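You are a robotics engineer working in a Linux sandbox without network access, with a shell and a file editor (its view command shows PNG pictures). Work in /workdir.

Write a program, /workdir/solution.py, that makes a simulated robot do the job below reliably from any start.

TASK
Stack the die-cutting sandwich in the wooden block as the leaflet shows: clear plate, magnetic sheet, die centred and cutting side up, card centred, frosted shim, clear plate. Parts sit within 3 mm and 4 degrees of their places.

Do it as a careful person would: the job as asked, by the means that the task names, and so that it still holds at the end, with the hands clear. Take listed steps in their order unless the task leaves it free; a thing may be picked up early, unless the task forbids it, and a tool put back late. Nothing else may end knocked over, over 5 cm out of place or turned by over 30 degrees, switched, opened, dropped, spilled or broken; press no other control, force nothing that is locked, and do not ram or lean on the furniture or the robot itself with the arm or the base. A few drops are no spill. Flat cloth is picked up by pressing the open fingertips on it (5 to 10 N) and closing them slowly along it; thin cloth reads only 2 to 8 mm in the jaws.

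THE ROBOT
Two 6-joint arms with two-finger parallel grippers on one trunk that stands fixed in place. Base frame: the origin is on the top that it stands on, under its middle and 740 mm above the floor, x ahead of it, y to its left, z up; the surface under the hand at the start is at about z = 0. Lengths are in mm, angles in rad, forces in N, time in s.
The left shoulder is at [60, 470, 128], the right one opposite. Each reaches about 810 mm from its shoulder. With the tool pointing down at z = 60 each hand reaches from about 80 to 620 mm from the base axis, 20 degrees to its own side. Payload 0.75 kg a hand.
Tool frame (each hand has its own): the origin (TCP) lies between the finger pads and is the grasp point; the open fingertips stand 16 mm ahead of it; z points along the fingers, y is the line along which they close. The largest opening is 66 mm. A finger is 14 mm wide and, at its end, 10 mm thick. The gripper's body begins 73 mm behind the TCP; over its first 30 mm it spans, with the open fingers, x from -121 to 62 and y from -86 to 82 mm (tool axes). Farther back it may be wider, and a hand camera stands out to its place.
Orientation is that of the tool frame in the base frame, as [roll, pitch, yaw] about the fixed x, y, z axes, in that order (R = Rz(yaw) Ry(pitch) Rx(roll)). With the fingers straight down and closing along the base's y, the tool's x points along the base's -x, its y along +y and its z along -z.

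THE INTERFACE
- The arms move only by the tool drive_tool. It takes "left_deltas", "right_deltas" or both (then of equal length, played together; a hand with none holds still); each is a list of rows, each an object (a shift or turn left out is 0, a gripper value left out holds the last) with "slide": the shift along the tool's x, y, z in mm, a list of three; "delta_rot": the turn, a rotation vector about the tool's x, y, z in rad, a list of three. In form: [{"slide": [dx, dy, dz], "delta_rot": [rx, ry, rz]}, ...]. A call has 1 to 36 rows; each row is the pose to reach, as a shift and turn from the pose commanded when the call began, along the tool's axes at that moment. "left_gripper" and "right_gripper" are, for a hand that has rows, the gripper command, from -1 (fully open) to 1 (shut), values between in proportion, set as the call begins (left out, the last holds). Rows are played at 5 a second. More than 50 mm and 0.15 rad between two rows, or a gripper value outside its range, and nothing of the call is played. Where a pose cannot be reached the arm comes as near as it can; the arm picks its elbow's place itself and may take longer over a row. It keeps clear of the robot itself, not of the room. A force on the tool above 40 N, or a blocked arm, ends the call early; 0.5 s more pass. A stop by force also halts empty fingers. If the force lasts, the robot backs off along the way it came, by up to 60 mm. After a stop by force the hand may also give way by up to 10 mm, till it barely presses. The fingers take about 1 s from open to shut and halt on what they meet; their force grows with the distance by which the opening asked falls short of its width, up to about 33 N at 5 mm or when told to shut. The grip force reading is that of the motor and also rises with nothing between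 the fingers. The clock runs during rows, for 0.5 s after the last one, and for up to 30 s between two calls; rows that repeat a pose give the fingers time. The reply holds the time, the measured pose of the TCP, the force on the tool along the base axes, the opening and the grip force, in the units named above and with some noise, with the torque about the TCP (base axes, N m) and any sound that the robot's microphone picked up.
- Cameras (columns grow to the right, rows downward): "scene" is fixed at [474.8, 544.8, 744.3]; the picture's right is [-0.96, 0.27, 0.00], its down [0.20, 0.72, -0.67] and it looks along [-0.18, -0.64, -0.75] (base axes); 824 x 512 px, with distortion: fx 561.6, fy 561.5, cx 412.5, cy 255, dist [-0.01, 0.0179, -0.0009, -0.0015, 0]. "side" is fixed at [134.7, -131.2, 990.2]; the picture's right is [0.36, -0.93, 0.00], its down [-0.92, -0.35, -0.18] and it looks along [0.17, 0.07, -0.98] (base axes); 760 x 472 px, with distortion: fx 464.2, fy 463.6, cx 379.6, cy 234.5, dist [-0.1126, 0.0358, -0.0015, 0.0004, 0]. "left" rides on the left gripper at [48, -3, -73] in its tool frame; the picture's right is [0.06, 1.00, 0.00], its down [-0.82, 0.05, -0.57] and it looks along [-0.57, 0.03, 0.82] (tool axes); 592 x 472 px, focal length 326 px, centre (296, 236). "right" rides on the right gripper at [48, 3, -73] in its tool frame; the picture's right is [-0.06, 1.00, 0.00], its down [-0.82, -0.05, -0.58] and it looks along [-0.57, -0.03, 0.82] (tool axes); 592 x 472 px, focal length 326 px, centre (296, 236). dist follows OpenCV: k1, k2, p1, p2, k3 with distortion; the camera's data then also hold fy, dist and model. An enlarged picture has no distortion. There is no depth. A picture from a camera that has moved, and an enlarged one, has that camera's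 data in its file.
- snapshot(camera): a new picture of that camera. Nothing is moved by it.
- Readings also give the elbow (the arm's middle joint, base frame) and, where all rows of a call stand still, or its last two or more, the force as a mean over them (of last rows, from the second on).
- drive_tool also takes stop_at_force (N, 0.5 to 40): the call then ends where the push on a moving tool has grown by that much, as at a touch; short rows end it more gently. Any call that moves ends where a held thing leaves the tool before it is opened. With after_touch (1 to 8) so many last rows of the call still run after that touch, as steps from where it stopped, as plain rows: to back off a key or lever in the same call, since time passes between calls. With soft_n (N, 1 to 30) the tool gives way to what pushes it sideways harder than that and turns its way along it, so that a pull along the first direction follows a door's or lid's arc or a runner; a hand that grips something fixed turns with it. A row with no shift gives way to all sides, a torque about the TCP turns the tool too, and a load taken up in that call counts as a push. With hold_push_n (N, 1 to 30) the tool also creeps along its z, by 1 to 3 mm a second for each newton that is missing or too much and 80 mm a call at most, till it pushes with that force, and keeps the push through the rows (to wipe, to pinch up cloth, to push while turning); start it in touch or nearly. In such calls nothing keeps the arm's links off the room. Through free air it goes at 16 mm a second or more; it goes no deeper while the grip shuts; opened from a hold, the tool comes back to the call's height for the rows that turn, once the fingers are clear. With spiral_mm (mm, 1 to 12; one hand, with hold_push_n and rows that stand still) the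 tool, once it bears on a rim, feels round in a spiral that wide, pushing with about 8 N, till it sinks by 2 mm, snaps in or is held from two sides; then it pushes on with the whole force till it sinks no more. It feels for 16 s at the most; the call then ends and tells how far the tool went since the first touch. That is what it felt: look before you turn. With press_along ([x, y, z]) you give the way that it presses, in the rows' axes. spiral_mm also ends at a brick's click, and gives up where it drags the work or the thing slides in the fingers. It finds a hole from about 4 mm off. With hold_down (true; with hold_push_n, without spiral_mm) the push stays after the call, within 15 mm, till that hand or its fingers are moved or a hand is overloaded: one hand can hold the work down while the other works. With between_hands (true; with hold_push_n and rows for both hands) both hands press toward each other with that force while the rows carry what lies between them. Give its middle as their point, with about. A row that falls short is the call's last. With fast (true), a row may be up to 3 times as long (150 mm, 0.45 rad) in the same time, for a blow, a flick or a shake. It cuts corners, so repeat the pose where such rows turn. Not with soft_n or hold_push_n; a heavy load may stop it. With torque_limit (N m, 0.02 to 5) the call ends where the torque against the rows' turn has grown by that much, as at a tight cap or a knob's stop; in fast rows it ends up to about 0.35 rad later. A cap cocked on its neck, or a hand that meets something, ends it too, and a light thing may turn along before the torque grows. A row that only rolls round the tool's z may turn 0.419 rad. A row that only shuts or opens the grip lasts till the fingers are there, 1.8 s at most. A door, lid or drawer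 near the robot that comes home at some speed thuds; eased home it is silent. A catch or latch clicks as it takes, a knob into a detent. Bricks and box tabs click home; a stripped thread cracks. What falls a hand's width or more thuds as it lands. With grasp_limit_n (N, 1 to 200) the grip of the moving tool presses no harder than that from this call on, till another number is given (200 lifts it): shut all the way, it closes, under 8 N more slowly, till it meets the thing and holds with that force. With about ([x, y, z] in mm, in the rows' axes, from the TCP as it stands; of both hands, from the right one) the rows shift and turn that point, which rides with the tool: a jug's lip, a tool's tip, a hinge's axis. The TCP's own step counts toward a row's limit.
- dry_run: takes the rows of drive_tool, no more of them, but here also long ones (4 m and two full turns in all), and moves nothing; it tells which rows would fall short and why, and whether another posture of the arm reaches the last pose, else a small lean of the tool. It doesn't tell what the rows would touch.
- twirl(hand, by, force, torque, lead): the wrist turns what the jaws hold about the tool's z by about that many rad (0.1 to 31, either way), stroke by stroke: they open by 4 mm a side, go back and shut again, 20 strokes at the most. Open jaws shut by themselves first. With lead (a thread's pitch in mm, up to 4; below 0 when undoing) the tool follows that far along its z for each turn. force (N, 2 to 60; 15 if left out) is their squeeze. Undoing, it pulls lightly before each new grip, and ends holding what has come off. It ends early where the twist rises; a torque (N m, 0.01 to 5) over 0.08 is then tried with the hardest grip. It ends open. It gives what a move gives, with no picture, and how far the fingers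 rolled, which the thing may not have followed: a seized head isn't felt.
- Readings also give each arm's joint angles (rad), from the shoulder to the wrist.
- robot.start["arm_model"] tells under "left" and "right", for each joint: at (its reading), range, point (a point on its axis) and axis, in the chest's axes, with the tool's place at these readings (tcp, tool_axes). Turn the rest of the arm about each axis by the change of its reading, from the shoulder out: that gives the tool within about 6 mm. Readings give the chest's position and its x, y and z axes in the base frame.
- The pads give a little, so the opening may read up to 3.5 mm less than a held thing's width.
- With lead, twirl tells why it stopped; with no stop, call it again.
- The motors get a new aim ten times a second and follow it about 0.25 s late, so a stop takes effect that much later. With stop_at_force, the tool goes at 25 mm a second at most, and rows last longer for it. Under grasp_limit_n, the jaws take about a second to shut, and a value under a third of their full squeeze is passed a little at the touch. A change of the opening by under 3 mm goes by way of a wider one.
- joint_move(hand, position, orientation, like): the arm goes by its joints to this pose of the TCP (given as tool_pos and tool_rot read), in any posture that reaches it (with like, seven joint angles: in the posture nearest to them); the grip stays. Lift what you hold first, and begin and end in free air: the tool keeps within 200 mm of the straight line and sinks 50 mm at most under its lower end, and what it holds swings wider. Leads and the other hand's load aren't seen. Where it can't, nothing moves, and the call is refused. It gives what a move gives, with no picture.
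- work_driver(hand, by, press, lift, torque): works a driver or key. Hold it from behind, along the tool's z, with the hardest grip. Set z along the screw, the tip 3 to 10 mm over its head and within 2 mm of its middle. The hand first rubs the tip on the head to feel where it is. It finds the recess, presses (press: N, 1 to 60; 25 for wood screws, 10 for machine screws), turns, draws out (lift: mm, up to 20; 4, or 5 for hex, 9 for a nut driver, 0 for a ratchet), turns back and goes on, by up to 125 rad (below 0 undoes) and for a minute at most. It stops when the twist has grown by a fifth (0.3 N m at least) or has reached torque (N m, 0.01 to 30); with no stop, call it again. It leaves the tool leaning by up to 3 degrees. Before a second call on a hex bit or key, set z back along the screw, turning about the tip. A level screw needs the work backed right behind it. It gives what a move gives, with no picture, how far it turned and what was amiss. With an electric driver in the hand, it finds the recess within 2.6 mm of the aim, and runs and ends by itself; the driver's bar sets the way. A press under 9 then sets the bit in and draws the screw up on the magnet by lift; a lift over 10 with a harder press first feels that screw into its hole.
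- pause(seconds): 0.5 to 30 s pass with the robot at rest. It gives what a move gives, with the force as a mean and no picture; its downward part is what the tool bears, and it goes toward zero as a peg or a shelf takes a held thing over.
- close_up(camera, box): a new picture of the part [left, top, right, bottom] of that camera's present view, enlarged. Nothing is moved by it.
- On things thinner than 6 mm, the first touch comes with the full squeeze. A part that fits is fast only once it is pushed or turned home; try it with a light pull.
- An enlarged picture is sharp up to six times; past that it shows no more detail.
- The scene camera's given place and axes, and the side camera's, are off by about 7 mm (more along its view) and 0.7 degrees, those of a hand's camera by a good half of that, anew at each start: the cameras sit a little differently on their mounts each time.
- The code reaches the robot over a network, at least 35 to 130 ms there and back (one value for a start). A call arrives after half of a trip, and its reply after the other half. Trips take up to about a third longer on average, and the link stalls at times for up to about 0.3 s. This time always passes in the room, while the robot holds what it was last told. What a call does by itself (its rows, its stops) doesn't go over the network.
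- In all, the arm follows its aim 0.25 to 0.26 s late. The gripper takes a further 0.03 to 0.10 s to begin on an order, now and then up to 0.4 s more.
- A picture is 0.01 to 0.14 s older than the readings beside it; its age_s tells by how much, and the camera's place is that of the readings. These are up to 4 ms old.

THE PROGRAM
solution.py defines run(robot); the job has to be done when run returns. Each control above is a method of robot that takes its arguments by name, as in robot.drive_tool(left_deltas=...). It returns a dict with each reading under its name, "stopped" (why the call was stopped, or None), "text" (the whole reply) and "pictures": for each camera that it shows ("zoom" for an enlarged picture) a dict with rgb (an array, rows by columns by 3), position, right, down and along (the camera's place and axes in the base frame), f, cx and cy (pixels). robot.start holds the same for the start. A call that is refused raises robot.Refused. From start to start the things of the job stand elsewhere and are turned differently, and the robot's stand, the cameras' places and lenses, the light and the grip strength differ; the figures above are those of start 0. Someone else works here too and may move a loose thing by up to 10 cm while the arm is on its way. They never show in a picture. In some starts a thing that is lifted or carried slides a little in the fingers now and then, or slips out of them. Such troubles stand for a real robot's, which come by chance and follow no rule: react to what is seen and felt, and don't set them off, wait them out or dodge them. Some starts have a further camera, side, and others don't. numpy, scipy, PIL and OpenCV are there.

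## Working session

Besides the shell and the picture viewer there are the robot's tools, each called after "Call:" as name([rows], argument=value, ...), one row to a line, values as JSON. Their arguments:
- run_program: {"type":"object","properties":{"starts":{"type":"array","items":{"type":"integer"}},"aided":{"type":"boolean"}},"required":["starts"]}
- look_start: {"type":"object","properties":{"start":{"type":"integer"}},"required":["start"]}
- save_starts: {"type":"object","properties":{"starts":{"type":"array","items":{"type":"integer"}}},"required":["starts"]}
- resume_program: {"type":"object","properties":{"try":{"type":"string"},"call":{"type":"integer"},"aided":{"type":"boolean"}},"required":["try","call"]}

Start 0 reads:
time_s: 0.0
left_tool_pos: [287.9, 6.2, 226.5]
left_tool_rot: [3.121, -0.011, 3.134]
left_force: [0.7, -1.6, 1.5]
left_ft_torque: [0.03, 0.01, -0.02]
left_finger_gap: 66.1
left_gripper_force: 0.2
left_joint angles: [1.114, 0.726, 0.0, 0.457, 0.002, 1.983, 1.107]
left_elbow: [166.6, 252.7, 313.1]
right_tool_pos: [269.5, -229.5, 327.4]
right_tool_rot: [-3.129, -0.012, -3.138]
right_force: [0.1, -0.6, 0.2]
right_ft_torque: [-0.02, 0.0, 0.02]
right_finger_gap: 66.0
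right_gripper_force: 0.1
right_joint angles: [0.853, -0.07, 0.0, 1.316, 0.0, 1.913, 0.85]
right_elbow: [85.4, -440.5, 430.2]
chest position: [-0.0, -0.0, 128.1]
chest axes: [[1.0, 0.0, 0.0], [0.0, 1.0, 0.0], [0.0, 0.0, 1.0]]
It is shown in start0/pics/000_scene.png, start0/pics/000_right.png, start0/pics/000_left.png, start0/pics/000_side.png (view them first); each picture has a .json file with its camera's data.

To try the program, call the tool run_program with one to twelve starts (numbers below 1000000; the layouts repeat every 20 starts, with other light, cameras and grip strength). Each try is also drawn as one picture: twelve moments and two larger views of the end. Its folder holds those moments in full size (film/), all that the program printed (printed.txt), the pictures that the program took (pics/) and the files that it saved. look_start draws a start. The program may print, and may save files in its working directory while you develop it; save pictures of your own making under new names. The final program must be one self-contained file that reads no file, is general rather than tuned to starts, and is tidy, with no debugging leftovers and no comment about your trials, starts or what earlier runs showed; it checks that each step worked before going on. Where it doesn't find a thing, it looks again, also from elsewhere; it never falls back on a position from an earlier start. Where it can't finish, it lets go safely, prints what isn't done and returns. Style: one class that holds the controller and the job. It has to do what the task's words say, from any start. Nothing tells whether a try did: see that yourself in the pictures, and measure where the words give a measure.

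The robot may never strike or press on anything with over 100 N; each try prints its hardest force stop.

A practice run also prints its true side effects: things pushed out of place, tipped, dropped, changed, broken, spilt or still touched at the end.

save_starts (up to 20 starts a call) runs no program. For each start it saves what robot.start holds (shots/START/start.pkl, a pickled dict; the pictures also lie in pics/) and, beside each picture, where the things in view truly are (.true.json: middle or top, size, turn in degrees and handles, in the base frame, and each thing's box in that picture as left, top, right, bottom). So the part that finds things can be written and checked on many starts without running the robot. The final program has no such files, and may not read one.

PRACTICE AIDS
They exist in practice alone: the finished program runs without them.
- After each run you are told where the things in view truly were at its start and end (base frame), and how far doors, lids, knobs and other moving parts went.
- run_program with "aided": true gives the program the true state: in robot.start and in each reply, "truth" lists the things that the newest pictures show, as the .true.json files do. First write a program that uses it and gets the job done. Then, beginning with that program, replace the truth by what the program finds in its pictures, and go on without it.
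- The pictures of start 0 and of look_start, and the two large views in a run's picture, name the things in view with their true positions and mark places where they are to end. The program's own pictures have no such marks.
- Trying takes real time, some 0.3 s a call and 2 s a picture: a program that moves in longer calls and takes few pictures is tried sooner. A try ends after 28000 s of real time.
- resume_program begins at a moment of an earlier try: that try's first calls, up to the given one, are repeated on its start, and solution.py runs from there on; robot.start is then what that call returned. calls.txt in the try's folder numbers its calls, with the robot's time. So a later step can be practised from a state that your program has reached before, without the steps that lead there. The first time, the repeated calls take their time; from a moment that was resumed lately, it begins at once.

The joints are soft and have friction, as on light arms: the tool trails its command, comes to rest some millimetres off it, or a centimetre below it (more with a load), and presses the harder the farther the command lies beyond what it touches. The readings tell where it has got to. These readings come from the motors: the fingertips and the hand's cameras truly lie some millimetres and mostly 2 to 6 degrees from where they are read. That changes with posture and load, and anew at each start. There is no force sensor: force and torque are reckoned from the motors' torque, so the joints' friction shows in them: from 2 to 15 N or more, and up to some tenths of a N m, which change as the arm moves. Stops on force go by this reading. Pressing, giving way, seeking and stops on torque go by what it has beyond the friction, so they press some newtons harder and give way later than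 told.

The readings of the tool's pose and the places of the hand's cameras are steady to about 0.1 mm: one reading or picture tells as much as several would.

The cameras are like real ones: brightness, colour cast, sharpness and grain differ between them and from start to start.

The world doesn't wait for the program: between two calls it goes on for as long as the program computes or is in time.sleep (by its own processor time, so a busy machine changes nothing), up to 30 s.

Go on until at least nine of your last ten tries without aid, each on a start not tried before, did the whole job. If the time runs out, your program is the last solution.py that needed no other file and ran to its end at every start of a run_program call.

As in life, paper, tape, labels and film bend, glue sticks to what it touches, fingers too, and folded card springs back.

```bash
cd /workdir; ls -laR . | head -60; nproc; free -g; python3 --version
```

```text
.:
total 16
drwxr-xr-x  4 agent agent 4096 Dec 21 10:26 .
drwxr-xr-x 22 root  root  4096 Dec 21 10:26 ..
drwxr-xr-x  2 agent agent 4096 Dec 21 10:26 pics
drwxr-xr-x  3 agent agent 4096 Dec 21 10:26 start0

./pics:
total 8
drwxr-xr-x 2 agent agent 4096 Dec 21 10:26 .
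drwxr-xr-x 4 agent agent 4096 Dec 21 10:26 ..

./start0:
total 12
drwxr-xr-x 3 agent agent 4096 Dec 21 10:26 .
drwxr-xr-x 4 agent agent 4096 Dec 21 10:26 ..
drwxr-xr-x 2 agent agent 4096 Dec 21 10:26 pics

./start0/pics:
total 1704
drwxr-xr-x 2 agent agent   4096 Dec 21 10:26 .
drwxr-xr-x 3 agent agent   4096 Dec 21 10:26 ..
-rw-r--r-- 1 agent agent    192 Jan  1  1970 000_left.json
-rw-r--r-- 1 agent agent 344787 Jan  1  1970 000_left.png
-rw-r--r-- 1 agent agent    198 Jan  1  1970 000_right.json
-rw-r--r-- 1 agent agent 334990 Jan  1  1970 000_right.png
-rw-r--r-- 1 agent agent    273 Jan  1  1970 000_scene.json
-rw-r--r-- 1 agent agent 525825 Jan  1  1970 000_scene.png
-rw-r--r-- 1 agent agent    275 Jan  1  1970 000_side.json
-rw-r--r-- 1 agent agent 506032 Jan  1  1970 000_side.png
2
               total        used        free      shared  buff/cache   available
Mem:               3           0           3           0           0           3
Swap:              0           0           0
Python 3.13.15
```

View /workdir/start0/pics/000_scene.png

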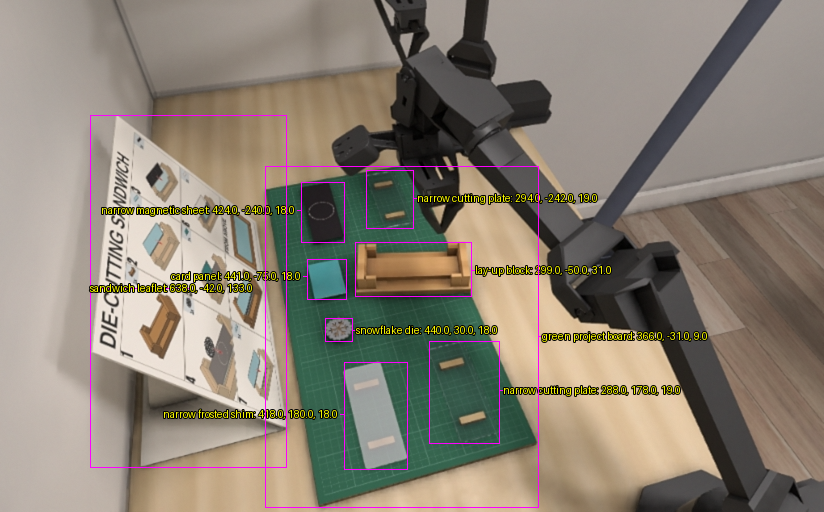

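View /workdir/start0/pics/000_side.png

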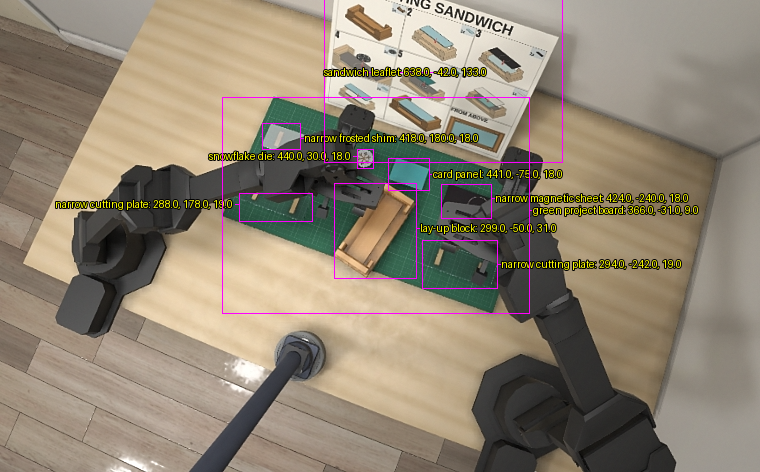

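View /workdir/start0/pics/000_left.png

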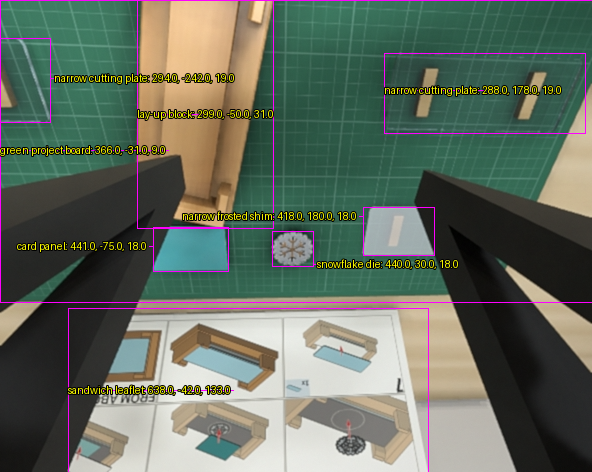

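View /workdir/start0/pics/000_right.png

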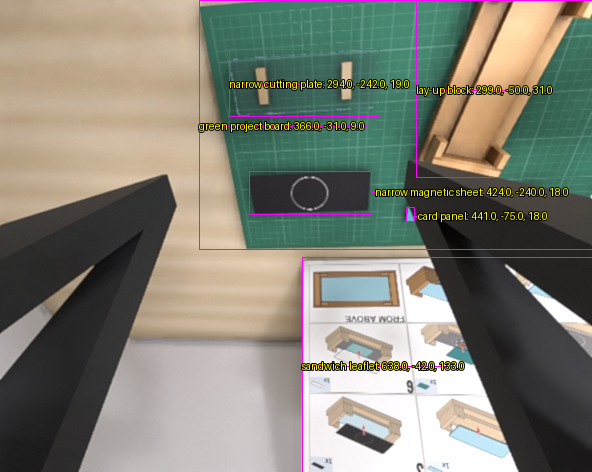

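Call:
save_starts(starts=[0,1,2,3,4,5,6,7,8,9,10,11,12,13,14,15,16,17,18,19])

```text
shots/0: start.pkl, pics/000_scene.true.json, pics/000_right.true.json, pics/000_left.true.json, pics/000_side.true.json
shots/1: start.pkl, pics/000_scene.true.json, pics/000_right.true.json, pics/000_left.true.json, pics/000_side.true.json
shots/2: start.pkl, pics/000_scene.true.json, pics/000_right.true.json, pics/000_left.true.json, pics/000_side.true.json
shots/3: start.pkl, pics/000_scene.true.json, pics/000_right.true.json, pics/000_left.true.json, pics/000_side.true.json
shots/4: start.pkl, pics/000_scene.true.json, pics/000_right.true.json, pics/000_left.true.json, pics/000_side.true.json
shots/5: start.pkl, pics/000_scene.true.json, pics/000_right.true.json, pics/000_left.true.json, pics/000_side.true.json
shots/6: start.pkl, pics/000_scene.true.json, pics/000_right.true.json, pics/000_left.true.json, pics/000_side.true.json
shots/7: start.pkl, pics/000_scene.true.json, pics/000_right.true.json, pics/000_left.true.json, pics/000_side.true.json
shots/8: start.pkl, pics/000_scene.true.json, pics/000_right.true.json, pics/000_left.true.json, pics/000_side.true.json
shots/9: start.pkl, pics/000_scene.true.json, pics/000_right.true.json, pics/000_left.true.json, pics/000_side.true.json
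shots/10: start.pkl, pics/000_scene.true.json, pics/000_right.true.json, pics/000_left.true.json, pics/000_side.true.json
shots/11: start.pkl, pics/000_scene.true.json, pics/000_right.true.json, pics/000_left.true.json, pics/000_side.true.json
shots/12: start.pkl, pics/000_scene.true.json, pics/000_right.true.json, pics/000_left.true.json, pics/000_side.true.json
shots/13: start.pkl, pics/000_scene.true.json, pics/000_right.true.json, pics/000_left.true.json, pics/000_side.true.json
shots/14: start.pkl, pics/000_scene.true.json, pics/000_right.true.json, pics/000_left.true.json, pics/000_side.true.json
shots/15: start.pkl, pics/000_scene.true.json, pics/000_right.true.json, pics/000_left.true.json, pics/000_side.true.json
shots/16: start.pkl, pics/000_scene.true.json, pics/000_right.true.json, pics/000_left.true.json, pics/000_side.true.json
shots/17: start.pkl, pics/000_scene.true.json, pics/000_right.true.json, pics/000_left.true.json, pics/000_side.true.json
shots/18: start.pkl, pics/000_scene.true.json, pics/000_right.true.json, pics/000_left.true.json, pics/000_side.true.json
shots/19: start.pkl, pics/000_scene.true.json, pics/000_right.true.json, pics/000_left.true.json, pics/000_side.true.json
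```

```bash
cd /workdir; cat start0/pics/*.json; ls -R shots | head -40
```

```text
{"position": [241.8, 1.9, 299.7], "right": [-0.0522, 0.9984, 0.0217], "down": [0.8237, 0.0308, 0.5663], "along": [0.5646, 0.0475, -0.824], "f": 325.8, "cx": 296.0, "cy": 236.0, "age_s": 0.044}{"position": [222.8, -225.2, 401.9], "right": [0.0554, 0.9984, -0.0137], "down": [0.8237, -0.0379, 0.5658], "along": [0.5643, -0.0427, -0.8245], "f": 325.8, "cx": 296.0, "cy": 236.0, "age_s": 0.055}{"position": [474.8, 544.8, 744.3], "right": [-0.9616, 0.2746, 0.0], "down": [0.2046, 0.7167, -0.6667], "along": [-0.1831, -0.6411, -0.7453], "f": 561.6, "cx": 412.5, "cy": 255.0, "fy": 561.5, "dist": [-0.01, 0.0179, -0.0009, -0.0015, 0], "model": "radial", "age_s": 0.029}{"position": [134.7, -131.2, 990.2], "right": [0.3601, -0.9329, 0.0], "down": [-0.9174, -0.3542, -0.1816], "along": [0.1694, 0.0654, -0.9834], "f": 464.2, "cx": 379.6, "cy": 234.5, "fy": 463.6, "dist": [-0.1126, 0.0358, -0.0015, 0.0004, 0], "model": "radial", "age_s": 0.024}shots:
0
1
10
11
12
13
14
15
16
17
18
19
2
3
4
5
6
7
8
9

shots/0:
pics
start.pkl

shots/0/pics:
000_left.json
000_left.png
000_left.true.json
000_right.json
000_right.png
000_right.true.json
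000_scene.json
000_scene.png
000_scene.true.json
000_side.json
000_side.png
000_side.true.json
```

```bash
cd /workdir; cat shots/0/pics/000_scene.true.json; echo; python3 -c "
import pickle
s=pickle.load(open('shots/0/start.pkl','rb'))
for k,v in s.items():
    if k=='pictures':
        for c,p in v.items(): print(c,{a:(b.shape if hasattr(b,'shape') and b.ndim>1 else b) for a,b in p.items()})
    else: print(k,':',v)
"; pip list 2>/dev/null
```

```text
{"time_s": 0.0, "things": [{"name": "lay-up block", "centre": [299.0, -50.0, 31.0], "size": [190.0, 84.0, 43.0], "yaw": -13.0, "tilt": 0, "foot_top_z": [9.0, 52.0], "box": [355, 242, 471, 296]}, {"name": "narrow cutting plate", "centre": [288.0, 178.0, 19.0], "size": [152.0, 56.0, 3.0], "yaw": -89.0, "tilt": 0, "foot_top_z": [17.0, 20.0], "box": [429, 341, 499, 443]}, {"name": "narrow magnetic sheet", "centre": [424.0, -240.0, 18.0], "size": [152.0, 56.0, 1.0], "yaw": -89.0, "tilt": 0, "foot_top_z": [17.0, 18.0], "box": [301, 182, 344, 242]}, {"name": "snowflake die", "centre": [440.0, 30.0, 18.0], "size": [42.0, 42.0, 2.0], "yaw": -89.0, "tilt": 0, "foot_top_z": [17.0, 19.0], "box": [325, 318, 352, 341]}, {"name": "card panel", "centre": [441.0, -75.0, 18.0], "size": [76.0, 52.0, 1.0], "yaw": -89.0, "tilt": 0, "foot_top_z": [17.0, 18.0], "box": [307, 259, 346, 299]}, {"name": "narrow frosted shim", "centre": [418.0, 180.0, 18.0], "size": [152.0, 56.0, 1.0], "yaw": -89.0, "tilt": 0, "foot_top_z": [17.0, 18.0], "box": [344, 362, 407, 469]}, {"name": "narrow cutting plate", "centre": [294.0, -242.0, 19.0], "size": [152.0, 56.0, 3.0], "yaw": -89.0, "tilt": 0, "foot_top_z": [17.0, 20.0], "box": [366, 170, 413, 228]}, {"name": "green project board", "centre": [366.0, -31.0, 9.0], "size": [620.0, 300.0, 17.0], "yaw": -89.0, "tilt":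 0, "foot_top_z": [0.0, 17.0], "box": [265, 166, 538, 507]}, {"name": "sandwich leaflet", "centre": [638.0, -42.0, 133.0], "size": [420.0, 193.0, 265.0], "yaw": -89.0, "tilt": 0, "foot_top_z": [0.0, 265.0], "box": [90, 115, 286, 467]}]}
stopped : None
text : time_s: 0.0
left_tool_pos: [287.9, 6.2, 226.5]
left_tool_rot: [3.121, -0.011, 3.134]
left_force: [0.7, -1.6, 1.5]
left_ft_torque: [0.03, 0.01, -0.02]
left_finger_gap: 66.1
left_gripper_force: 0.2
left_joint angles: [1.114, 0.726, 0.0, 0.457, 0.002, 1.983, 1.107]
left_elbow: [166.6, 252.7, 313.1]
right_tool_pos: [269.5, -229.5, 327.4]
right_tool_rot: [-3.129, -0.012, -3.138]
right_force: [0.1, -0.6, 0.2]
right_ft_torque: [-0.02, 0.0, 0.02]
right_finger_gap: 66.0
right_gripper_force: 0.1
right_joint angles: [0.853, -0.07, 0.0, 1.316, 0.0, 1.913, 0.85]
right_elbow: [85.4, -440.5, 430.2]
chest position: [-0.0, -0.0, 128.1]
chest axes: [[1.0, 0.0, 0.0], [0.0, 1.0, 0.0], [0.0, 0.0, 1.0]]
time_s : 0.0
left_tool_pos : [287.9, 6.2, 226.5]
left_tool_rot : [3.121, -0.011, 3.134]
left_force : [0.7, -1.6, 1.5]
left_ft_torque : [0.03, 0.01, -0.02]
left_finger_gap : 66.1
left_gripper_force : 0.2
left_joint angles : [1.114, 0.726, 0.0, 0.457, 0.002, 1.983, 1.107]
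left_elbow : [166.6, 252.7, 313.1]
right_tool_pos : [269.5, -229.5, 327.4]
right_tool_rot : [-3.129, -0.012, -3.138]
right_force : [0.1, -0.6, 0.2]
right_ft_torque : [-0.02, 0.0, 0.02]
right_finger_gap : 66.0
right_gripper_force : 0.1
right_joint angles : [0.853, -0.07, 0.0, 1.316, 0.0, 1.913, 0.85]
right_elbow : [85.4, -440.5, 430.2]
chest position : [-0.0, -0.0, 128.1]
chest axes : [[1.0, 0.0, 0.0], [0.0, 1.0, 0.0], [0.0, 0.0, 1.0]]
scene {'position': array([474.8, 544.8, 744.3]), 'right': array([-0.9616,  0.2746,  0.    ]), 'down': array([ 0.2046,  0.7167, -0.6667]), 'along': array([-0.1831, -0.6411, -0.7453]), 'f': 561.6, 'cx': 412.5, 'cy': 255.0, 'fy': 561.5, 'dist': array([-0.01  ,  0.0179, -0.0009, -0.0015,  0.    ]), 'model': 'radial', 'age_s': 0.029, 'rgb': (512, 824, 3)}
right {'position': array([ 222.8, -225.2,  401.9]), 'right': array([ 0.0554,  0.9984, -0.0137]), 'down': array([ 0.8237, -0.0379,  0.5658]), 'along': array([ 0.5643, -0.0427, -0.8245]), 'f': 325.8, 'cx': 296.0, 'cy': 236.0, 'age_s': 0.055, 'rgb': (472, 592, 3)}
left {'position': array([241.8,   1.9, 299.7]), 'right': array([-0.0522,  0.9984,  0.0217]), 'down': array([0.8237, 0.0308, 0.5663]), 'along': array([ 0.5646,  0.0475, -0.824 ]), 'f': 325.8, 'cx': 296.0, 'cy': 236.0, 'age_s': 0.044, 'rgb': (472, 592, 3)}
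side {'position': array([ 134.7, -131.2,  990.2]), 'right': array([ 0.3601, -0.9329,  0.    ]), 'down': array([-0.9174, -0.3542, -0.1816]), 'along': array([ 0.1694,  0.0654, -0.9834]), 'f': 464.2, 'cx': 379.6, 'cy': 234.5, 'fy': 463.6, 'dist': array([-0.1126,  0.0358, -0.0015,  0.0004,  0.    ]), 'model': 'radial', 'age_s': 0.024, 'rgb': (472, 760, 3)}
arm_model : {'left': {'at': [1.11369, 0.72606, 0.0, 0.45693, 0.0014, 1.98269, 1.10584], 'range': [[-3.05433, 3.05433], [-1.81514, 1.22173], [0.0, 0.0], [0.03491, 3.10669], [-3.05433, 3.05433], [-1.8326, 2.19911], [-3.05433, 3.05433]], 'point': [[60.0, 470.0, -48.0], [60.0, 470.0, 0.0], [60.0, 470.0, 0.0], [167.6, 251.3, 184.8], [249.3, 85.1, 260.4], [290.1, 2.1, 298.2], [288.9, 4.3, 193.5]], 'axis': [[0.0, 0.0, -1.0], [0.8974, 0.4413, 0.0], [0.0, 0.0, 0.0], [0.8974, 0.4413, 0.0], [-0.4085, 0.8308, -0.378], [0.8976, 0.4408, -0.0013], [0.0119, -0.0212, 0.9997]], 'slides': [False, False, False, False, False, False, False], 'tcp': [287.8, 6.3, 98.5], 'tool_axes': [[-0.9999, 0.0076, 0.0112], [0.0078, 0.9997, 0.0211], [-0.0111, 0.0212, -0.9997]]}, 'right': {'at': [0.85434, -0.07051, 0.0, 1.3165, 0.0007, 1.91358, 0.84945], 'range': [[-3.05433, 3.05433], [-1.81514, 1.22173], [0.0, 0.0], [0.03491, 3.10669], [-3.05433, 3.05433], [-1.8326, 2.19911], [-3.05433, 3.05433]], 'point': [[60.0, -470.0, -48.0], [60.0, -470.0, 0.0], [60.0, -470.0, 0.0], [85.1, -441.2, 303.5], [209.6, -298.2, 367.3], [271.8, -226.8, 399.2], [270.6, -228.1, 294.5]], 'axis': [[0.0, 0.0, 1.0], [-0.7541, 0.6568, 0.0], [0.0, 0.0, 0.0], [-0.7541, 0.6568, 0.0], [0.6224, 0.7147, 0.3192], [-0.7542, 0.6566, 0.0006], [-0.0122, -0.0131, -0.9998]], 'slides': [False, False, False, False, False, False, False], 'tcp': [269.5, -229.4, 199.5], 'tool_axes': [[-0.9999, -0.0042, 0.0115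], [-0.0044, 0.9999, -0.0131], [-0.0114, -0.0131, -0.9998]]}}
```

```bash
cd /workdir; python3 -c "
import cv2, numpy, scipy, PIL; print(cv2.__version__, numpy.__version__, scipy.__version__, PIL.__version__)
try:
    import matplotlib; print('mpl')
except Exception as e: print(e)
import json,glob,pickle
for s in range(20):
    seen={}
    for cam in ['scene','side','left','right']:
        try: t=json.load(open(f'shots/{s}/pics/000_{cam}.true.json'))
        except: continue
        for th in t['things']:
            seen[(th['name'],tuple(th['centre']))]=th
    st=pickle.load(open(f'shots/{s}/start.pkl','rb'))
    print(s, st['left_tool_pos'], st['right_tool_pos'], st['chest position'], st['arm_model']['left']['point'][1],st['arm_model']['right']['point'][1], st['pictures']['scene']['position'], list(st['pictures']))
    for k,th in sorted(seen.items()): print('    ',th['name'],th['centre'],th['size'],th['yaw'],th['tilt'],th['foot_top_z'], {a:b for a,b in th.items() if a not in ('name','centre','size','yaw','tilt','foot_top_z','box')})
"
```

```text
4.12.0 2.3.5 1.16.1 12.3.0
No module named 'matplotlib'
0 [287.9, 6.2, 226.5] [269.5, -229.5, 327.4] [-0.0, -0.0, 128.1] [60.0, 470.0, 0.0] [60.0, -470.0, 0.0] [474.8 544.8 744.3] ['scene', 'right', 'left', 'side']
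     card panel [441.0, -75.0, 18.0] [76.0, 52.0, 1.0] -89.0 0 [17.0, 18.0] {}
     green project board [366.0, -31.0, 9.0] [620.0, 300.0, 17.0] -89.0 0 [0.0, 17.0] {}
     lay-up block [299.0, -50.0, 31.0] [190.0, 84.0, 43.0] -13.0 0 [9.0, 52.0] {}
     narrow cutting plate [288.0, 178.0, 19.0] [152.0, 56.0, 3.0] -89.0 0 [17.0, 20.0] {}
     narrow cutting plate [294.0, -242.0, 19.0] [152.0, 56.0, 3.0] -89.0 0 [17.0, 20.0] {}
     narrow frosted shim [418.0, 180.0, 18.0] [152.0, 56.0, 1.0] -89.0 0 [17.0, 18.0] {}
     narrow magnetic sheet [424.0, -240.0, 18.0] [152.0, 56.0, 1.0] -89.0 0 [17.0, 18.0] {}
     sandwich leaflet [638.0, -42.0, 133.0] [420.0, 193.0, 265.0] -89.0 0 [0.0, 265.0] {}
     snowflake die [440.0, 30.0, 18.0] [42.0, 42.0, 2.0] -89.0 0 [17.0, 19.0] {}
1 [323.3, 143.7, 260.7] [318.0, -151.5, 228.5] [-0.0, -0.1, 128.0] [60.0, 470.0, 0.0] [60.0, -470.0, 0.0] [-110.4 -343.8  867.9] ['scene', 'right', 'left', 'side']
     card panel [312.0, 28.0, 18.0] [76.0, 52.0, 1.0] -95.0 0 [17.0, 18.0] {}
     green project board [242.0, 79.0, 9.0] [620.0, 300.0, 17.0] -95.0 0 [0.0, 17.0] {}
     lay-up block [166.0, 103.0, 31.0] [190.0, 84.0, 43.0] -26.0 0 [9.0, 52.0] {}
     narrow cutting plate [149.0, -124.0, 19.0] [152.0, 56.0, 3.0] -95.0 0 [17.0, 20.0] {}
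     narrow cutting plate [185.0, 295.0, 19.0] [152.0, 56.0, 3.0] -95.0 0 [17.0, 20.0] {}
     narrow frosted shim [315.0, 283.0, 18.0] [152.0, 56.0, 1.0] -95.0 0 [17.0, 18.0] {}
     narrow magnetic sheet [278.0, -135.0, 18.0] [152.0, 56.0, 1.0] -95.0 0 [17.0, 18.0] {}
     sandwich leaflet [539.0, 180.0, 133.0] [420.0, 193.0, 265.0] -91.0 0 [0.0, 265.0] {}
     snowflake die [322.0, 132.0, 18.0] [42.0, 42.0, 2.0] -95.0 0 [17.0, 19.0] {}
2 [396.0, 471.4, 284.6] [270.7, -416.8, 292.5] [0.1, 0.0, 127.9] [60.0, 470.0, 0.0] [60.0, -470.0, 0.0] [-365.8  548.4  817.5] ['scene', 'right', 'left', 'side']
     card panel [293.0, -64.0, 18.0] [76.0, 52.0, 1.0] -89.0 0 [17.0, 18.0] {}
     lay-up block [181.0, -30.0, 31.0] [190.0, 84.0, 43.0] 87.0 0 [9.0, 52.0] {}
     narrow cutting plate [140.0, 190.0, 19.0] [152.0, 56.0, 3.0] -89.0 0 [17.0, 20.0] {}
     narrow cutting plate [144.0, -230.0, 19.0] [152.0, 56.0, 3.0] -89.0 0 [17.0, 20.0] {}
     narrow frosted shim [270.0, 191.0, 18.0] [152.0, 56.0, 1.0] -89.0 0 [17.0, 18.0] {}
     narrow magnetic sheet [274.0, -229.0, 18.0] [152.0, 56.0, 1.0] -89.0 0 [17.0, 18.0] {}
     snowflake die [292.0, 41.0, 18.0] [42.0, 42.0, 2.0] -89.0 0 [17.0, 19.0] {}
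3 [343.6, 78.9, 227.5] [348.6, -230.3, 228.8] [0.0, 0.1, 127.9] [60.0, 470.0, 0.0] [60.0, -470.0, 0.0] [-209.3 -490.5  680.7] ['scene', 'right', 'left', 'side']
     card panel [334.0, 1.0, 18.0] [76.0, 52.0, 1.0] -88.0 0 [17.0, 18.0] {}
     green project board [257.0, 43.0, 9.0] [620.0, 300.0, 17.0] -88.0 0 [0.0, 17.0] {}
     lay-up block [175.0, 16.0, 31.0] [190.0, 84.0, 43.0] 93.0 0 [9.0, 52.0] {}
     narrow cutting plate [174.0, 249.0, 19.0] [152.0, 56.0, 3.0] -88.0 0 [17.0, 20.0] {}
     narrow cutting plate [191.0, -170.0, 19.0] [152.0, 56.0, 3.0] -88.0 0 [17.0, 20.0] {}
     narrow frosted shim [304.0, 255.0, 18.0] [152.0, 56.0, 1.0] -88.0 0 [17.0, 18.0] {}
     narrow magnetic sheet [320.0, -165.0, 18.0] [152.0, 56.0, 1.0] -88.0 0 [17.0, 18.0] {}
     sandwich leaflet [537.0, 70.0, 133.0] [420.0, 193.0, 265.0] -90.0 0 [0.0, 265.0] {}
     snowflake die [330.0, 105.0, 18.0] [42.0, 42.0, 2.0] -88.0 0 [17.0, 19.0] {}
4 [335.5, 109.4, 227.7] [304.4, -178.1, 249.4] [-0.1, -0.0, 127.9] [60.0, 470.0, 0.0] [60.0, -470.0, 0.0] [-302.7 -457.4 1064. ] ['scene', 'right', 'left', 'side']
     card panel [429.0, 12.0, 18.0] [76.0, 52.0, 1.0] -92.0 0 [17.0, 18.0] {}
     green project board [355.0, 59.0, 9.0] [620.0, 300.0, 17.0] -92.0 0 [0.0, 17.0] {}
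     lay-up block [262.0, 98.0, 29.0] [190.0, 84.0, 43.0] -19.0 1 [6.0, 53.0] {}
     narrow cutting plate [275.0, -149.0, 19.0] [152.0, 56.0, 3.0] -92.0 0 [17.0, 20.0] {}
     narrow cutting plate [286.0, 271.0, 19.0] [152.0, 56.0, 3.0] -92.0 0 [17.0, 20.0] {}
     narrow frosted shim [416.0, 267.0, 18.0] [152.0, 56.0, 1.0] -92.0 0 [17.0, 18.0] {}
     narrow magnetic sheet [404.0, -152.0, 18.0] [152.0, 56.0, 1.0] -92.0 0 [17.0, 18.0] {}
     sandwich leaflet [641.0, 72.0, 133.0] [420.0, 193.0, 265.0] -92.0 0 [0.0, 265.0] {}
     snowflake die [432.0, 117.0, 18.0] [42.0, 42.0, 2.0] -92.0 0 [17.0, 19.0] {}
5 [341.0, 91.1, 227.6] [279.9, -216.5, 289.9] [-0.1, 0.2, 127.9] [60.0, 470.0, 0.0] [60.0, -470.0, 0.0] [ -88.  -385.4  812.2] ['scene', 'right', 'left', 'side']
     card panel [344.0, 27.0, 18.0] [76.0, 52.0, 1.0] -91.0 0 [17.0, 18.0] {}
     green project board [269.0, 73.0, 9.0] [620.0, 300.0, 17.0] -91.0 0 [0.0, 17.0] {}
     lay-up block [202.0, 20.0, 31.0] [190.0, 84.0, 43.0] -174.0 0 [9.0, 52.0] {}
     narrow cutting plate [192.0, -136.0, 19.0] [152.0, 56.0, 3.0] -91.0 0 [17.0, 20.0] {}
     narrow cutting plate [197.0, 284.0, 19.0] [152.0, 56.0, 3.0] -91.0 0 [17.0, 20.0] {}
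     narrow frosted shim [327.0, 283.0, 18.0] [152.0, 56.0, 1.0] -91.0 0 [17.0, 18.0] {}
     narrow magnetic sheet [322.0, -137.0, 18.0] [152.0, 56.0, 1.0] -91.0 0 [17.0, 18.0] {}
     sandwich leaflet [537.0, 70.0, 133.0] [420.0, 193.0, 265.0] -90.0 0 [0.0, 265.0] {}
     snowflake die [345.0, 132.0, 18.0] [42.0, 42.0, 2.0] -91.0 0 [17.0, 19.0] {}
6 [328.3, 130.8, 259.1] [322.0, -144.3, 260.4] [-0.1, -0.1, 128.0] [60.0, 470.0, 0.0] [60.0, -470.0, 0.0] [-241.3 -490.3  603.4] ['scene', 'right', 'left', 'side']
     card panel [345.0, 25.0, 18.0] [76.0, 52.0, 1.0] -90.0 0 [17.0, 18.0] {}
     green project board [270.0, 70.0, 9.0] [620.0, 300.0, 17.0] -90.0 0 [0.0, 17.0] {}
     lay-up block [221.0, 56.0, 31.0] [190.0, 84.0, 43.0] 78.0 0 [9.0, 52.0] {}
     narrow cutting plate [195.0, -140.0, 19.0] [152.0, 56.0, 3.0] -90.0 0 [17.0, 20.0] {}
     narrow cutting plate [195.0, 280.0, 19.0] [152.0, 56.0, 3.0] -90.0 0 [17.0, 20.0] {}
     narrow frosted shim [325.0, 280.0, 18.0] [152.0, 56.0, 1.0] -90.0 0 [17.0, 18.0] {}
     narrow magnetic sheet [325.0, -140.0, 18.0] [152.0, 56.0, 1.0] -90.0 0 [17.0, 18.0] {}
     sandwich leaflet [537.0, 70.0, 133.0] [420.0, 193.0, 265.0] -90.0 0 [0.0, 265.0] {}
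     snowflake die [345.0, 130.0, 18.0] [42.0, 42.0, 2.0] -90.0 0 [17.0, 19.0] {}
7 [288.5, -2.0, 221.7] [299.0, -292.7, 317.2] [0.0, 0.0, 128.0] [60.0, 470.0, 0.0] [60.0, -470.0, 0.0] [ 460.5 1285.7 1030.4] ['scene', 'right', 'left', 'side']
     card panel [334.0, -45.0, 18.0] [76.0, 52.0, 1.0] -90.0 0 [17.0, 18.0] {}
     green project board [259.0, 0.0, 9.0] [620.0, 300.0, 17.0] -90.0 0 [0.0, 17.0] {}
     lay-up block [221.0, 19.0, 31.0] [190.0, 84.0, 43.0] -99.0 0 [9.0, 52.0] {}
     narrow cutting plate [182.0, 209.0, 19.0] [152.0, 56.0, 3.0] -90.0 0 [17.0, 20.0] {}
     narrow cutting plate [186.0, -211.0, 19.0] [152.0, 56.0, 3.0] -90.0 0 [17.0, 20.0] {}
     narrow frosted shim [312.0, 210.0, 18.0] [152.0, 56.0, 1.0] -90.0 0 [17.0, 18.0] {}
     narrow magnetic sheet [316.0, -210.0, 18.0] [152.0, 56.0, 1.0] -90.0 0 [17.0, 18.0] {}
     sandwich leaflet [535.0, 11.0, 133.0] [420.0, 193.0, 265.0] -87.0 0 [0.0, 265.0] {}
     snowflake die [333.0, 60.0, 18.0] [42.0, 42.0, 2.0] -90.0 0 [17.0, 19.0] {}
8 [323.4, 142.5, 279.5] [317.0, -153.5, 228.9] [0.2, -0.2, 128.1] [60.0, 470.0, 0.0] [60.0, -470.0, 0.0] [-202.7 -484.6  638.8] ['scene', 'right', 'left', 'side']
     card panel [345.0, 25.0, 18.0] [76.0, 52.0, 1.0] -90.0 0 [17.0, 18.0] {}
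     green project board [270.0, 70.0, 9.0] [620.0, 300.0, 17.0] -90.0 0 [0.0, 17.0] {}
     lay-up block [200.0, 84.0, 31.0] [190.0, 84.0, 43.0] 58.0 0 [9.0, 52.0] {}
     narrow cutting plate [195.0, -140.0, 19.0] [152.0, 56.0, 3.0] -90.0 0 [17.0, 20.0] {}
     narrow cutting plate [195.0, 280.0, 19.0] [152.0, 56.0, 3.0] -90.0 0 [17.0, 20.0] {}
     narrow frosted shim [325.0, 280.0, 18.0] [152.0, 56.0, 1.0] -90.0 0 [17.0, 18.0] {}
     narrow magnetic sheet [325.0, -140.0, 18.0] [152.0, 56.0, 1.0] -90.0 0 [17.0, 18.0] {}
     sandwich leaflet [542.0, 142.0, 133.0] [420.0, 193.0, 265.0] -88.0 0 [0.0, 265.0] {}
     snowflake die [345.0, 130.0, 18.0] [42.0, 42.0, 2.0] -90.0 0 [17.0, 19.0] {}
9 [340.9, 89.5, 227.5] [310.3, -167.3, 229.0] [0.0, -0.1, 128.1] [60.0, 470.0, 0.0] [60.0, -470.0, 0.0] [-190.9 -386.5  752.1] ['scene', 'right', 'left', 'side']
     card panel [345.0, 25.0, 18.0] [76.0, 52.0, 1.0] -90.0 0 [17.0, 18.0] {}
     green project board [270.0, 70.0, 9.0] [620.0, 300.0, 17.0] -90.0 0 [0.0, 17.0] {}
     lay-up block [201.0, 49.0, 31.0] [190.0, 84.0, 43.0] 171.0 0 [9.0, 52.0] {}
     narrow cutting plate [195.0, -140.0, 19.0] [152.0, 56.0, 3.0] -90.0 0 [17.0, 20.0] {}
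     narrow cutting plate [195.0, 280.0, 19.0] [152.0, 56.0, 3.0] -90.0 0 [17.0, 20.0] {}
     narrow frosted shim [325.0, 280.0, 18.0] [152.0, 56.0, 1.0] -90.0 0 [17.0, 18.0] {}
     narrow magnetic sheet [325.0, -140.0, 18.0] [152.0, 56.0, 1.0] -90.0 0 [17.0, 18.0] {}
     sandwich leaflet [538.0, 56.0, 133.0] [420.0, 193.0, 265.0] -89.0 0 [0.0, 265.0] {}
     snowflake die [345.0, 130.0, 18.0] [42.0, 42.0, 2.0] -90.0 0 [17.0, 19.0] {}
10 [327.2, 133.2, 270.3] [354.2, -220.1, 228.0] [0.3, -0.0, 128.0] [60.0, 470.0, 0.0] [60.0, -470.0, 0.0] [-210.  -501.7  610.5] ['scene', 'right', 'left', 'side']
     card panel [345.0, 25.0, 18.0] [76.0, 52.0, 1.0] -90.0 0 [17.0, 18.0] {}
     green project board [270.0, 70.0, 9.0] [620.0, 300.0, 17.0] -90.0 0 [0.0, 17.0] {}
     lay-up block [225.0, 70.0, 31.0] [190.0, 84.0, 43.0] -90.0 0 [9.0, 52.0] {}
     narrow cutting plate [195.0, -140.0, 19.0] [152.0, 56.0, 3.0] -90.0 0 [17.0, 20.0] {}
     narrow cutting plate [195.0, 280.0, 19.0] [152.0, 56.0, 3.0] -90.0 0 [17.0, 20.0] {}
     narrow frosted shim [325.0, 280.0, 18.0] [152.0, 56.0, 1.0] -90.0 0 [17.0, 18.0] {}
     narrow magnetic sheet [325.0, -140.0, 18.0] [152.0, 56.0, 1.0] -90.0 0 [17.0, 18.0] {}
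     sandwich leaflet [544.0, 53.0, 133.0] [420.0, 193.0, 265.0] -89.0 0 [0.0, 265.0] {}
     snowflake die [345.0, 130.0, 18.0] [42.0, 42.0, 2.0] -90.0 0 [17.0, 19.0] {}
11 [334.4, 113.0, 226.6] [295.5, -194.2, 296.9] [0.1, -0.1, 128.1] [60.0, 470.0, 0.0] [60.0, -470.0, 0.0] [-315.9 -406.  1132.1] ['scene', 'right', 'left', 'side']
     card panel [340.0, 24.0, 18.0] [76.0, 52.0, 1.0] -92.0 0 [17.0, 18.0] {}
     green project board [266.0, 72.0, 9.0] [620.0, 300.0, 17.0] -92.0 0 [0.0, 17.0] {}
     lay-up block [221.0, 73.0, 31.0] [190.0, 84.0, 43.0] -92.0 0 [9.0, 52.0] {}
     narrow cutting plate [185.0, -136.0, 19.0] [152.0, 56.0, 3.0] -92.0 0 [17.0, 20.0] {}
     narrow cutting plate [197.0, 284.0, 19.0] [152.0, 56.0, 3.0] -92.0 0 [17.0, 20.0] {}
     narrow frosted shim [327.0, 280.0, 18.0] [152.0, 56.0, 1.0] -92.0 0 [17.0, 18.0] {}
     narrow magnetic sheet [315.0, -140.0, 18.0] [152.0, 56.0, 1.0] -92.0 0 [17.0, 18.0] {}
     sandwich leaflet [541.0, 61.0, 133.0] [420.0, 193.0, 265.0] -90.0 0 [0.0, 265.0] {}
     snowflake die [343.0, 129.0, 18.0] [42.0, 42.0, 2.0] -92.0 0 [17.0, 19.0] {}
12 [327.2, 133.2, 227.5] [316.1, -155.8, 227.8] [-0.1, -0.2, 128.0] [60.0, 470.0, 0.0] [60.0, -470.0, 0.0] [-154.8 -445.9  734.4] ['scene', 'right', 'left', 'side']
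     card panel [339.0, 18.0, 18.0] [76.0, 52.0, 1.0] -92.0 0 [17.0, 18.0] {}
     green project board [265.0, 65.0, 9.0] [620.0, 300.0, 17.0] -92.0 0 [0.0, 17.0] {}
     lay-up block [220.0, 66.0, 31.0] [190.0, 84.0, 43.0] -92.0 0 [9.0, 52.0] {}
     narrow cutting plate [185.0, -143.0, 19.0] [152.0, 56.0, 3.0] -92.0 0 [17.0, 20.0] {}
     narrow cutting plate [196.0, 277.0, 19.0] [152.0, 56.0, 3.0] -92.0 0 [17.0, 20.0] {}
     narrow frosted shim [326.0, 273.0, 18.0] [152.0, 56.0, 1.0] -92.0 0 [17.0, 18.0] {}
     narrow magnetic sheet [314.0, -147.0, 18.0] [152.0, 56.0, 1.0] -92.0 0 [17.0, 18.0] {}
     sandwich leaflet [537.0, 70.0, 133.0] [420.0, 193.0, 265.0] -90.0 0 [0.0, 265.0] {}
     snowflake die [342.0, 123.0, 18.0] [42.0, 42.0, 2.0] -92.0 0 [17.0, 19.0] {}
13 [344.6, 73.8, 227.0] [312.0, -165.1, 229.2] [-0.1, 0.1, 128.1] [60.0, 470.0, 0.0] [60.0, -470.0, 0.0] [ -68.8 -368.1  817.8] ['scene', 'right', 'left', 'side']
     card panel [405.0, -14.0, 18.0] [76.0, 52.0, 1.0] -96.0 0 [17.0, 18.0] {}
     green project board [335.0, 38.0, 9.0] [620.0, 300.0, 17.0] -96.0 0 [0.0, 17.0] {}
     lay-up block [263.0, 64.0, 31.0] [190.0, 84.0, 43.0] 134.0 0 [9.0, 52.0] {}
     narrow cutting plate [238.0, -163.0, 19.0] [152.0, 56.0, 3.0] -96.0 0 [17.0, 20.0] {}
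     narrow cutting plate [282.0, 255.0, 19.0] [152.0, 56.0, 3.0] -96.0 0 [17.0, 20.0] {}
     narrow frosted shim [411.0, 242.0, 18.0] [152.0, 56.0, 1.0] -96.0 0 [17.0, 18.0] {}
     narrow magnetic sheet [368.0, -176.0, 18.0] [152.0, 56.0, 1.0] -96.0 0 [17.0, 18.0] {}
     sandwich leaflet [634.0, 21.0, 133.0] [420.0, 193.0, 265.0] -89.0 0 [0.0, 265.0] {}
     snowflake die [415.0, 90.0, 18.0] [42.0, 42.0, 2.0] -96.0 0 [17.0, 19.0] {}
14 [352.3, 35.9, 221.1] [321.8, -268.1, 286.8] [0.0, 0.0, 128.0] [60.0, 470.0, 0.0] [60.0, -470.0, 0.0] [-229.4 -508.6  614.4] ['scene', 'right', 'left', 'side']
     card panel [394.0, -41.0, 18.0] [76.0, 52.0, 1.0] -90.0 0 [17.0, 18.0] {}
     green project board [319.0, 4.0, 9.0] [620.0, 300.0, 17.0] -90.0 0 [0.0, 17.0] {}
     lay-up block [274.0, 5.0, 31.0] [190.0, 84.0, 43.0] -90.0 0 [9.0, 52.0] {}
     narrow cutting plate [243.0, -205.0, 19.0] [152.0, 56.0, 3.0] -90.0 0 [17.0, 20.0] {}
     narrow cutting plate [245.0, 215.0, 19.0] [152.0, 56.0, 3.0] -90.0 0 [17.0, 20.0] {}
     narrow frosted shim [375.0, 214.0, 18.0] [152.0, 56.0, 1.0] -90.0 0 [17.0, 18.0] {}
     narrow magnetic sheet [373.0, -206.0, 18.0] [152.0, 56.0, 1.0] -90.0 0 [17.0, 18.0] {}
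     sandwich leaflet [595.0, -21.0, 133.0] [420.0, 193.0, 265.0] -90.0 0 [0.0, 265.0] {}
     snowflake die [394.0, 64.0, 18.0] [42.0, 42.0, 2.0] -90.0 0 [17.0, 19.0] {}
15 [326.7, 134.1, 227.3] [308.5, -170.5, 227.8] [0.0, 0.1, 128.0] [60.0, 470.0, 0.0] [60.0, -470.0, 0.0] [-415.3  732.7  925.7] ['scene', 'right', 'left', 'side']
     card panel [344.0, 18.0, 18.0] [76.0, 52.0, 1.0] -90.0 0 [17.0, 18.0] {}
     green project board [269.0, 64.0, 9.0] [620.0, 300.0, 17.0] -90.0 0 [0.0, 17.0] {}
     lay-up block [224.0, 64.0, 31.0] [190.0, 84.0, 43.0] -90.0 0 [9.0, 52.0] {}
     narrow cutting plate [193.0, -146.0, 19.0] [152.0, 56.0, 3.0] -90.0 0 [17.0, 20.0] {}
     narrow cutting plate [196.0, 274.0, 19.0] [152.0, 56.0, 3.0] -90.0 0 [17.0, 20.0] {}
     narrow frosted shim [326.0, 273.0, 18.0] [152.0, 56.0, 1.0] -90.0 0 [17.0, 18.0] {}
     narrow magnetic sheet [323.0, -147.0, 18.0] [152.0, 56.0, 1.0] -90.0 0 [17.0, 18.0] {}
     sandwich leaflet [545.0, 59.0, 133.0] [420.0, 193.0, 265.0] -91.0 0 [0.0, 265.0] {}
     snowflake die [345.0, 123.0, 18.0] [42.0, 42.0, 2.0] -90.0 0 [17.0, 19.0] {}
16 [327.6, 132.8, 260.7] [346.6, -233.5, 228.8] [-0.1, 0.2, 128.0] [60.0, 470.0, 0.0] [60.0, -470.0, 0.0] [-218.2 -480.9  630. ] ['scene', 'right', 'left', 'side']
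     card panel [341.0, 24.0, 18.0] [76.0, 52.0, 1.0] -88.0 0 [17.0, 18.0] {}
     green project board [264.0, 67.0, 9.0] [620.0, 300.0, 17.0] -88.0 0 [0.0, 17.0] {}
     lay-up block [220.0, 66.0, 31.0] [190.0, 84.0, 43.0] -88.0 0 [9.0, 52.0] {}
     narrow cutting plate [183.0, 275.0, 19.0] [152.0, 56.0, 3.0] -88.0 0 [17.0, 20.0] {}
     narrow cutting plate [196.0, -145.0, 19.0] [152.0, 56.0, 3.0] -88.0 0 [17.0, 20.0] {}
     narrow frosted shim [313.0, 279.0, 18.0] [152.0, 56.0, 1.0] -88.0 0 [17.0, 18.0] {}
     narrow magnetic sheet [326.0, -141.0, 18.0] [152.0, 56.0, 1.0] -88.0 0 [17.0, 18.0] {}
     sandwich leaflet [540.0, 38.0, 133.0] [420.0, 193.0, 265.0] -91.0 0 [0.0, 265.0] {}
     snowflake die [338.0, 129.0, 18.0] [42.0, 42.0, 2.0] -88.0 0 [17.0, 19.0] {}
17 [349.8, 43.3, 226.5] [308.9, -169.6, 228.8] [-0.2, -0.1, 128.1] [60.0, 470.0, 0.0] [60.0, -470.0, 0.0] [301.7 958.1 884.6] ['scene', 'right', 'left', 'side']
     card panel [431.0, -27.0, 18.0] [76.0, 52.0, 1.0] -91.0 0 [17.0, 18.0] {}
     green project board [356.0, 19.0, 9.0] [620.0, 300.0, 17.0] -91.0 0 [0.0, 17.0] {}
     lay-up block [269.0, 40.0, 31.0] [190.0, 84.0, 43.0] -81.0 0 [9.0, 52.0] {}
     narrow cutting plate [279.0, -190.0, 19.0] [152.0, 56.0, 3.0] -91.0 0 [17.0, 20.0] {}
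     narrow cutting plate [284.0, 230.0, 19.0] [152.0, 56.0, 3.0] -91.0 0 [17.0, 20.0] {}
     narrow frosted shim [414.0, 228.0, 18.0] [152.0, 56.0, 1.0] -91.0 0 [17.0, 18.0] {}
     narrow magnetic sheet [409.0, -192.0, 18.0] [152.0, 56.0, 1.0] -91.0 0 [17.0, 18.0] {}
     sandwich leaflet [641.0, 34.0, 133.0] [420.0, 193.0, 265.0] -89.0 0 [0.0, 265.0] {}
     snowflake die [432.0, 78.0, 18.0] [42.0, 42.0, 2.0] -91.0 0 [17.0, 19.0] {}
18 [339.7, 94.2, 227.1] [318.9, -151.8, 271.4] [0.0, 0.0, 128.1] [60.0, 470.0, 0.0] [60.0, -470.0, 0.0] [-109.  -289.1  861.8] ['scene', 'right', 'left', 'side']
     card panel [345.0, 25.0, 18.0] [76.0, 52.0, 1.0] -90.0 0 [17.0, 18.0] {}
     green project board [270.0, 70.0, 9.0] [620.0, 300.0, 17.0] -90.0 0 [0.0, 17.0] {}
     lay-up block [225.0, 70.0, 31.0] [190.0, 84.0, 43.0] -90.0 0 [9.0, 52.0] {}
     narrow cutting plate [195.0, -140.0, 19.0] [152.0, 56.0, 3.0] -90.0 0 [17.0, 20.0] {}
     narrow cutting plate [195.0, 280.0, 19.0] [152.0, 56.0, 3.0] -90.0 0 [17.0, 20.0] {}
     narrow frosted shim [325.0, 280.0, 18.0] [152.0, 56.0, 1.0] -90.0 0 [17.0, 18.0] {}
     narrow magnetic sheet [325.0, -140.0, 18.0] [152.0, 56.0, 1.0] -90.0 0 [17.0, 18.0] {}
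     sandwich leaflet [541.0, 96.0, 133.0] [420.0, 193.0, 265.0] -91.0 0 [0.0, 265.0] {}
     snowflake die [345.0, 130.0, 18.0] [42.0, 42.0, 2.0] -90.0 0 [17.0, 19.0] {}
19 [284.0, 49.6, 266.7] [295.2, -193.7, 266.4] [0.0, 0.0, 127.9] [60.0, 470.0, 0.0] [60.0, -470.0, 0.0] [-252.2 -463.   595.7] ['scene', 'right', 'left', 'side']
     card panel [425.0, 1.0, 18.0] [76.0, 52.0, 1.0] -90.0 0 [17.0, 18.0] {}
     green project board [350.0, 46.0, 9.0] [620.0, 300.0, 17.0] -90.0 0 [0.0, 17.0] {}
     lay-up block [225.0, 38.0, 31.0] [190.0, 84.0, 43.0] 76.0 0 [9.0, 52.0] {}
     narrow cutting plate [274.0, 256.0, 19.0] [152.0, 56.0, 3.0] -90.0 0 [17.0, 20.0] {}
     narrow cutting plate [275.0, -164.0, 19.0] [152.0, 56.0, 3.0] -90.0 0 [17.0, 20.0] {}
     narrow frosted shim [404.0, 256.0, 18.0] [152.0, 56.0, 1.0] -90.0 0 [17.0, 18.0] {}
     narrow magnetic sheet [405.0, -164.0, 18.0] [152.0, 56.0, 1.0] -90.0 0 [17.0, 18.0] {}
     sandwich leaflet [632.0, 66.0, 133.0] [420.0, 193.0, 265.0] -92.0 0 [0.0, 265.0] {}
     snowflake die [425.0, 106.0, 18.0] [42.0, 42.0, 2.0] -90.0 0 [17.0, 19.0] {}
```

```bash
cd /workdir; mkdir -p tmp; python3 -c "
import cv2, numpy as np
ims=[cv2.imread(f'shots/{s}/pics/000_scene.png') for s in range(20)]
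print([i.shape for i in ims])
for k in range(0,20,6):
    g=[cv2.resize(i,(824,512)) for i in ims[k:k+6]]
    while len(g)<6: g.append(np.zeros_like(g[0]))
    cv2.imwrite(f'tmp/scene_{k}.png', np.vstack([np.hstack(g[i:i+2]) for i in (0,2,4)]))
"
```

```text
[(512, 824, 3), (512, 824, 3), (512, 824, 3), (512, 824, 3), (512, 824, 3), (512, 824, 3), (512, 824, 3), (512, 824, 3), (512, 824, 3), (512, 824, 3), (512, 824, 3), (512, 824, 3), (512, 824, 3), (512, 824, 3), (512, 824, 3), (512, 824, 3), (512, 824, 3), (512, 824, 3), (512, 824, 3), (512, 824, 3)]
```

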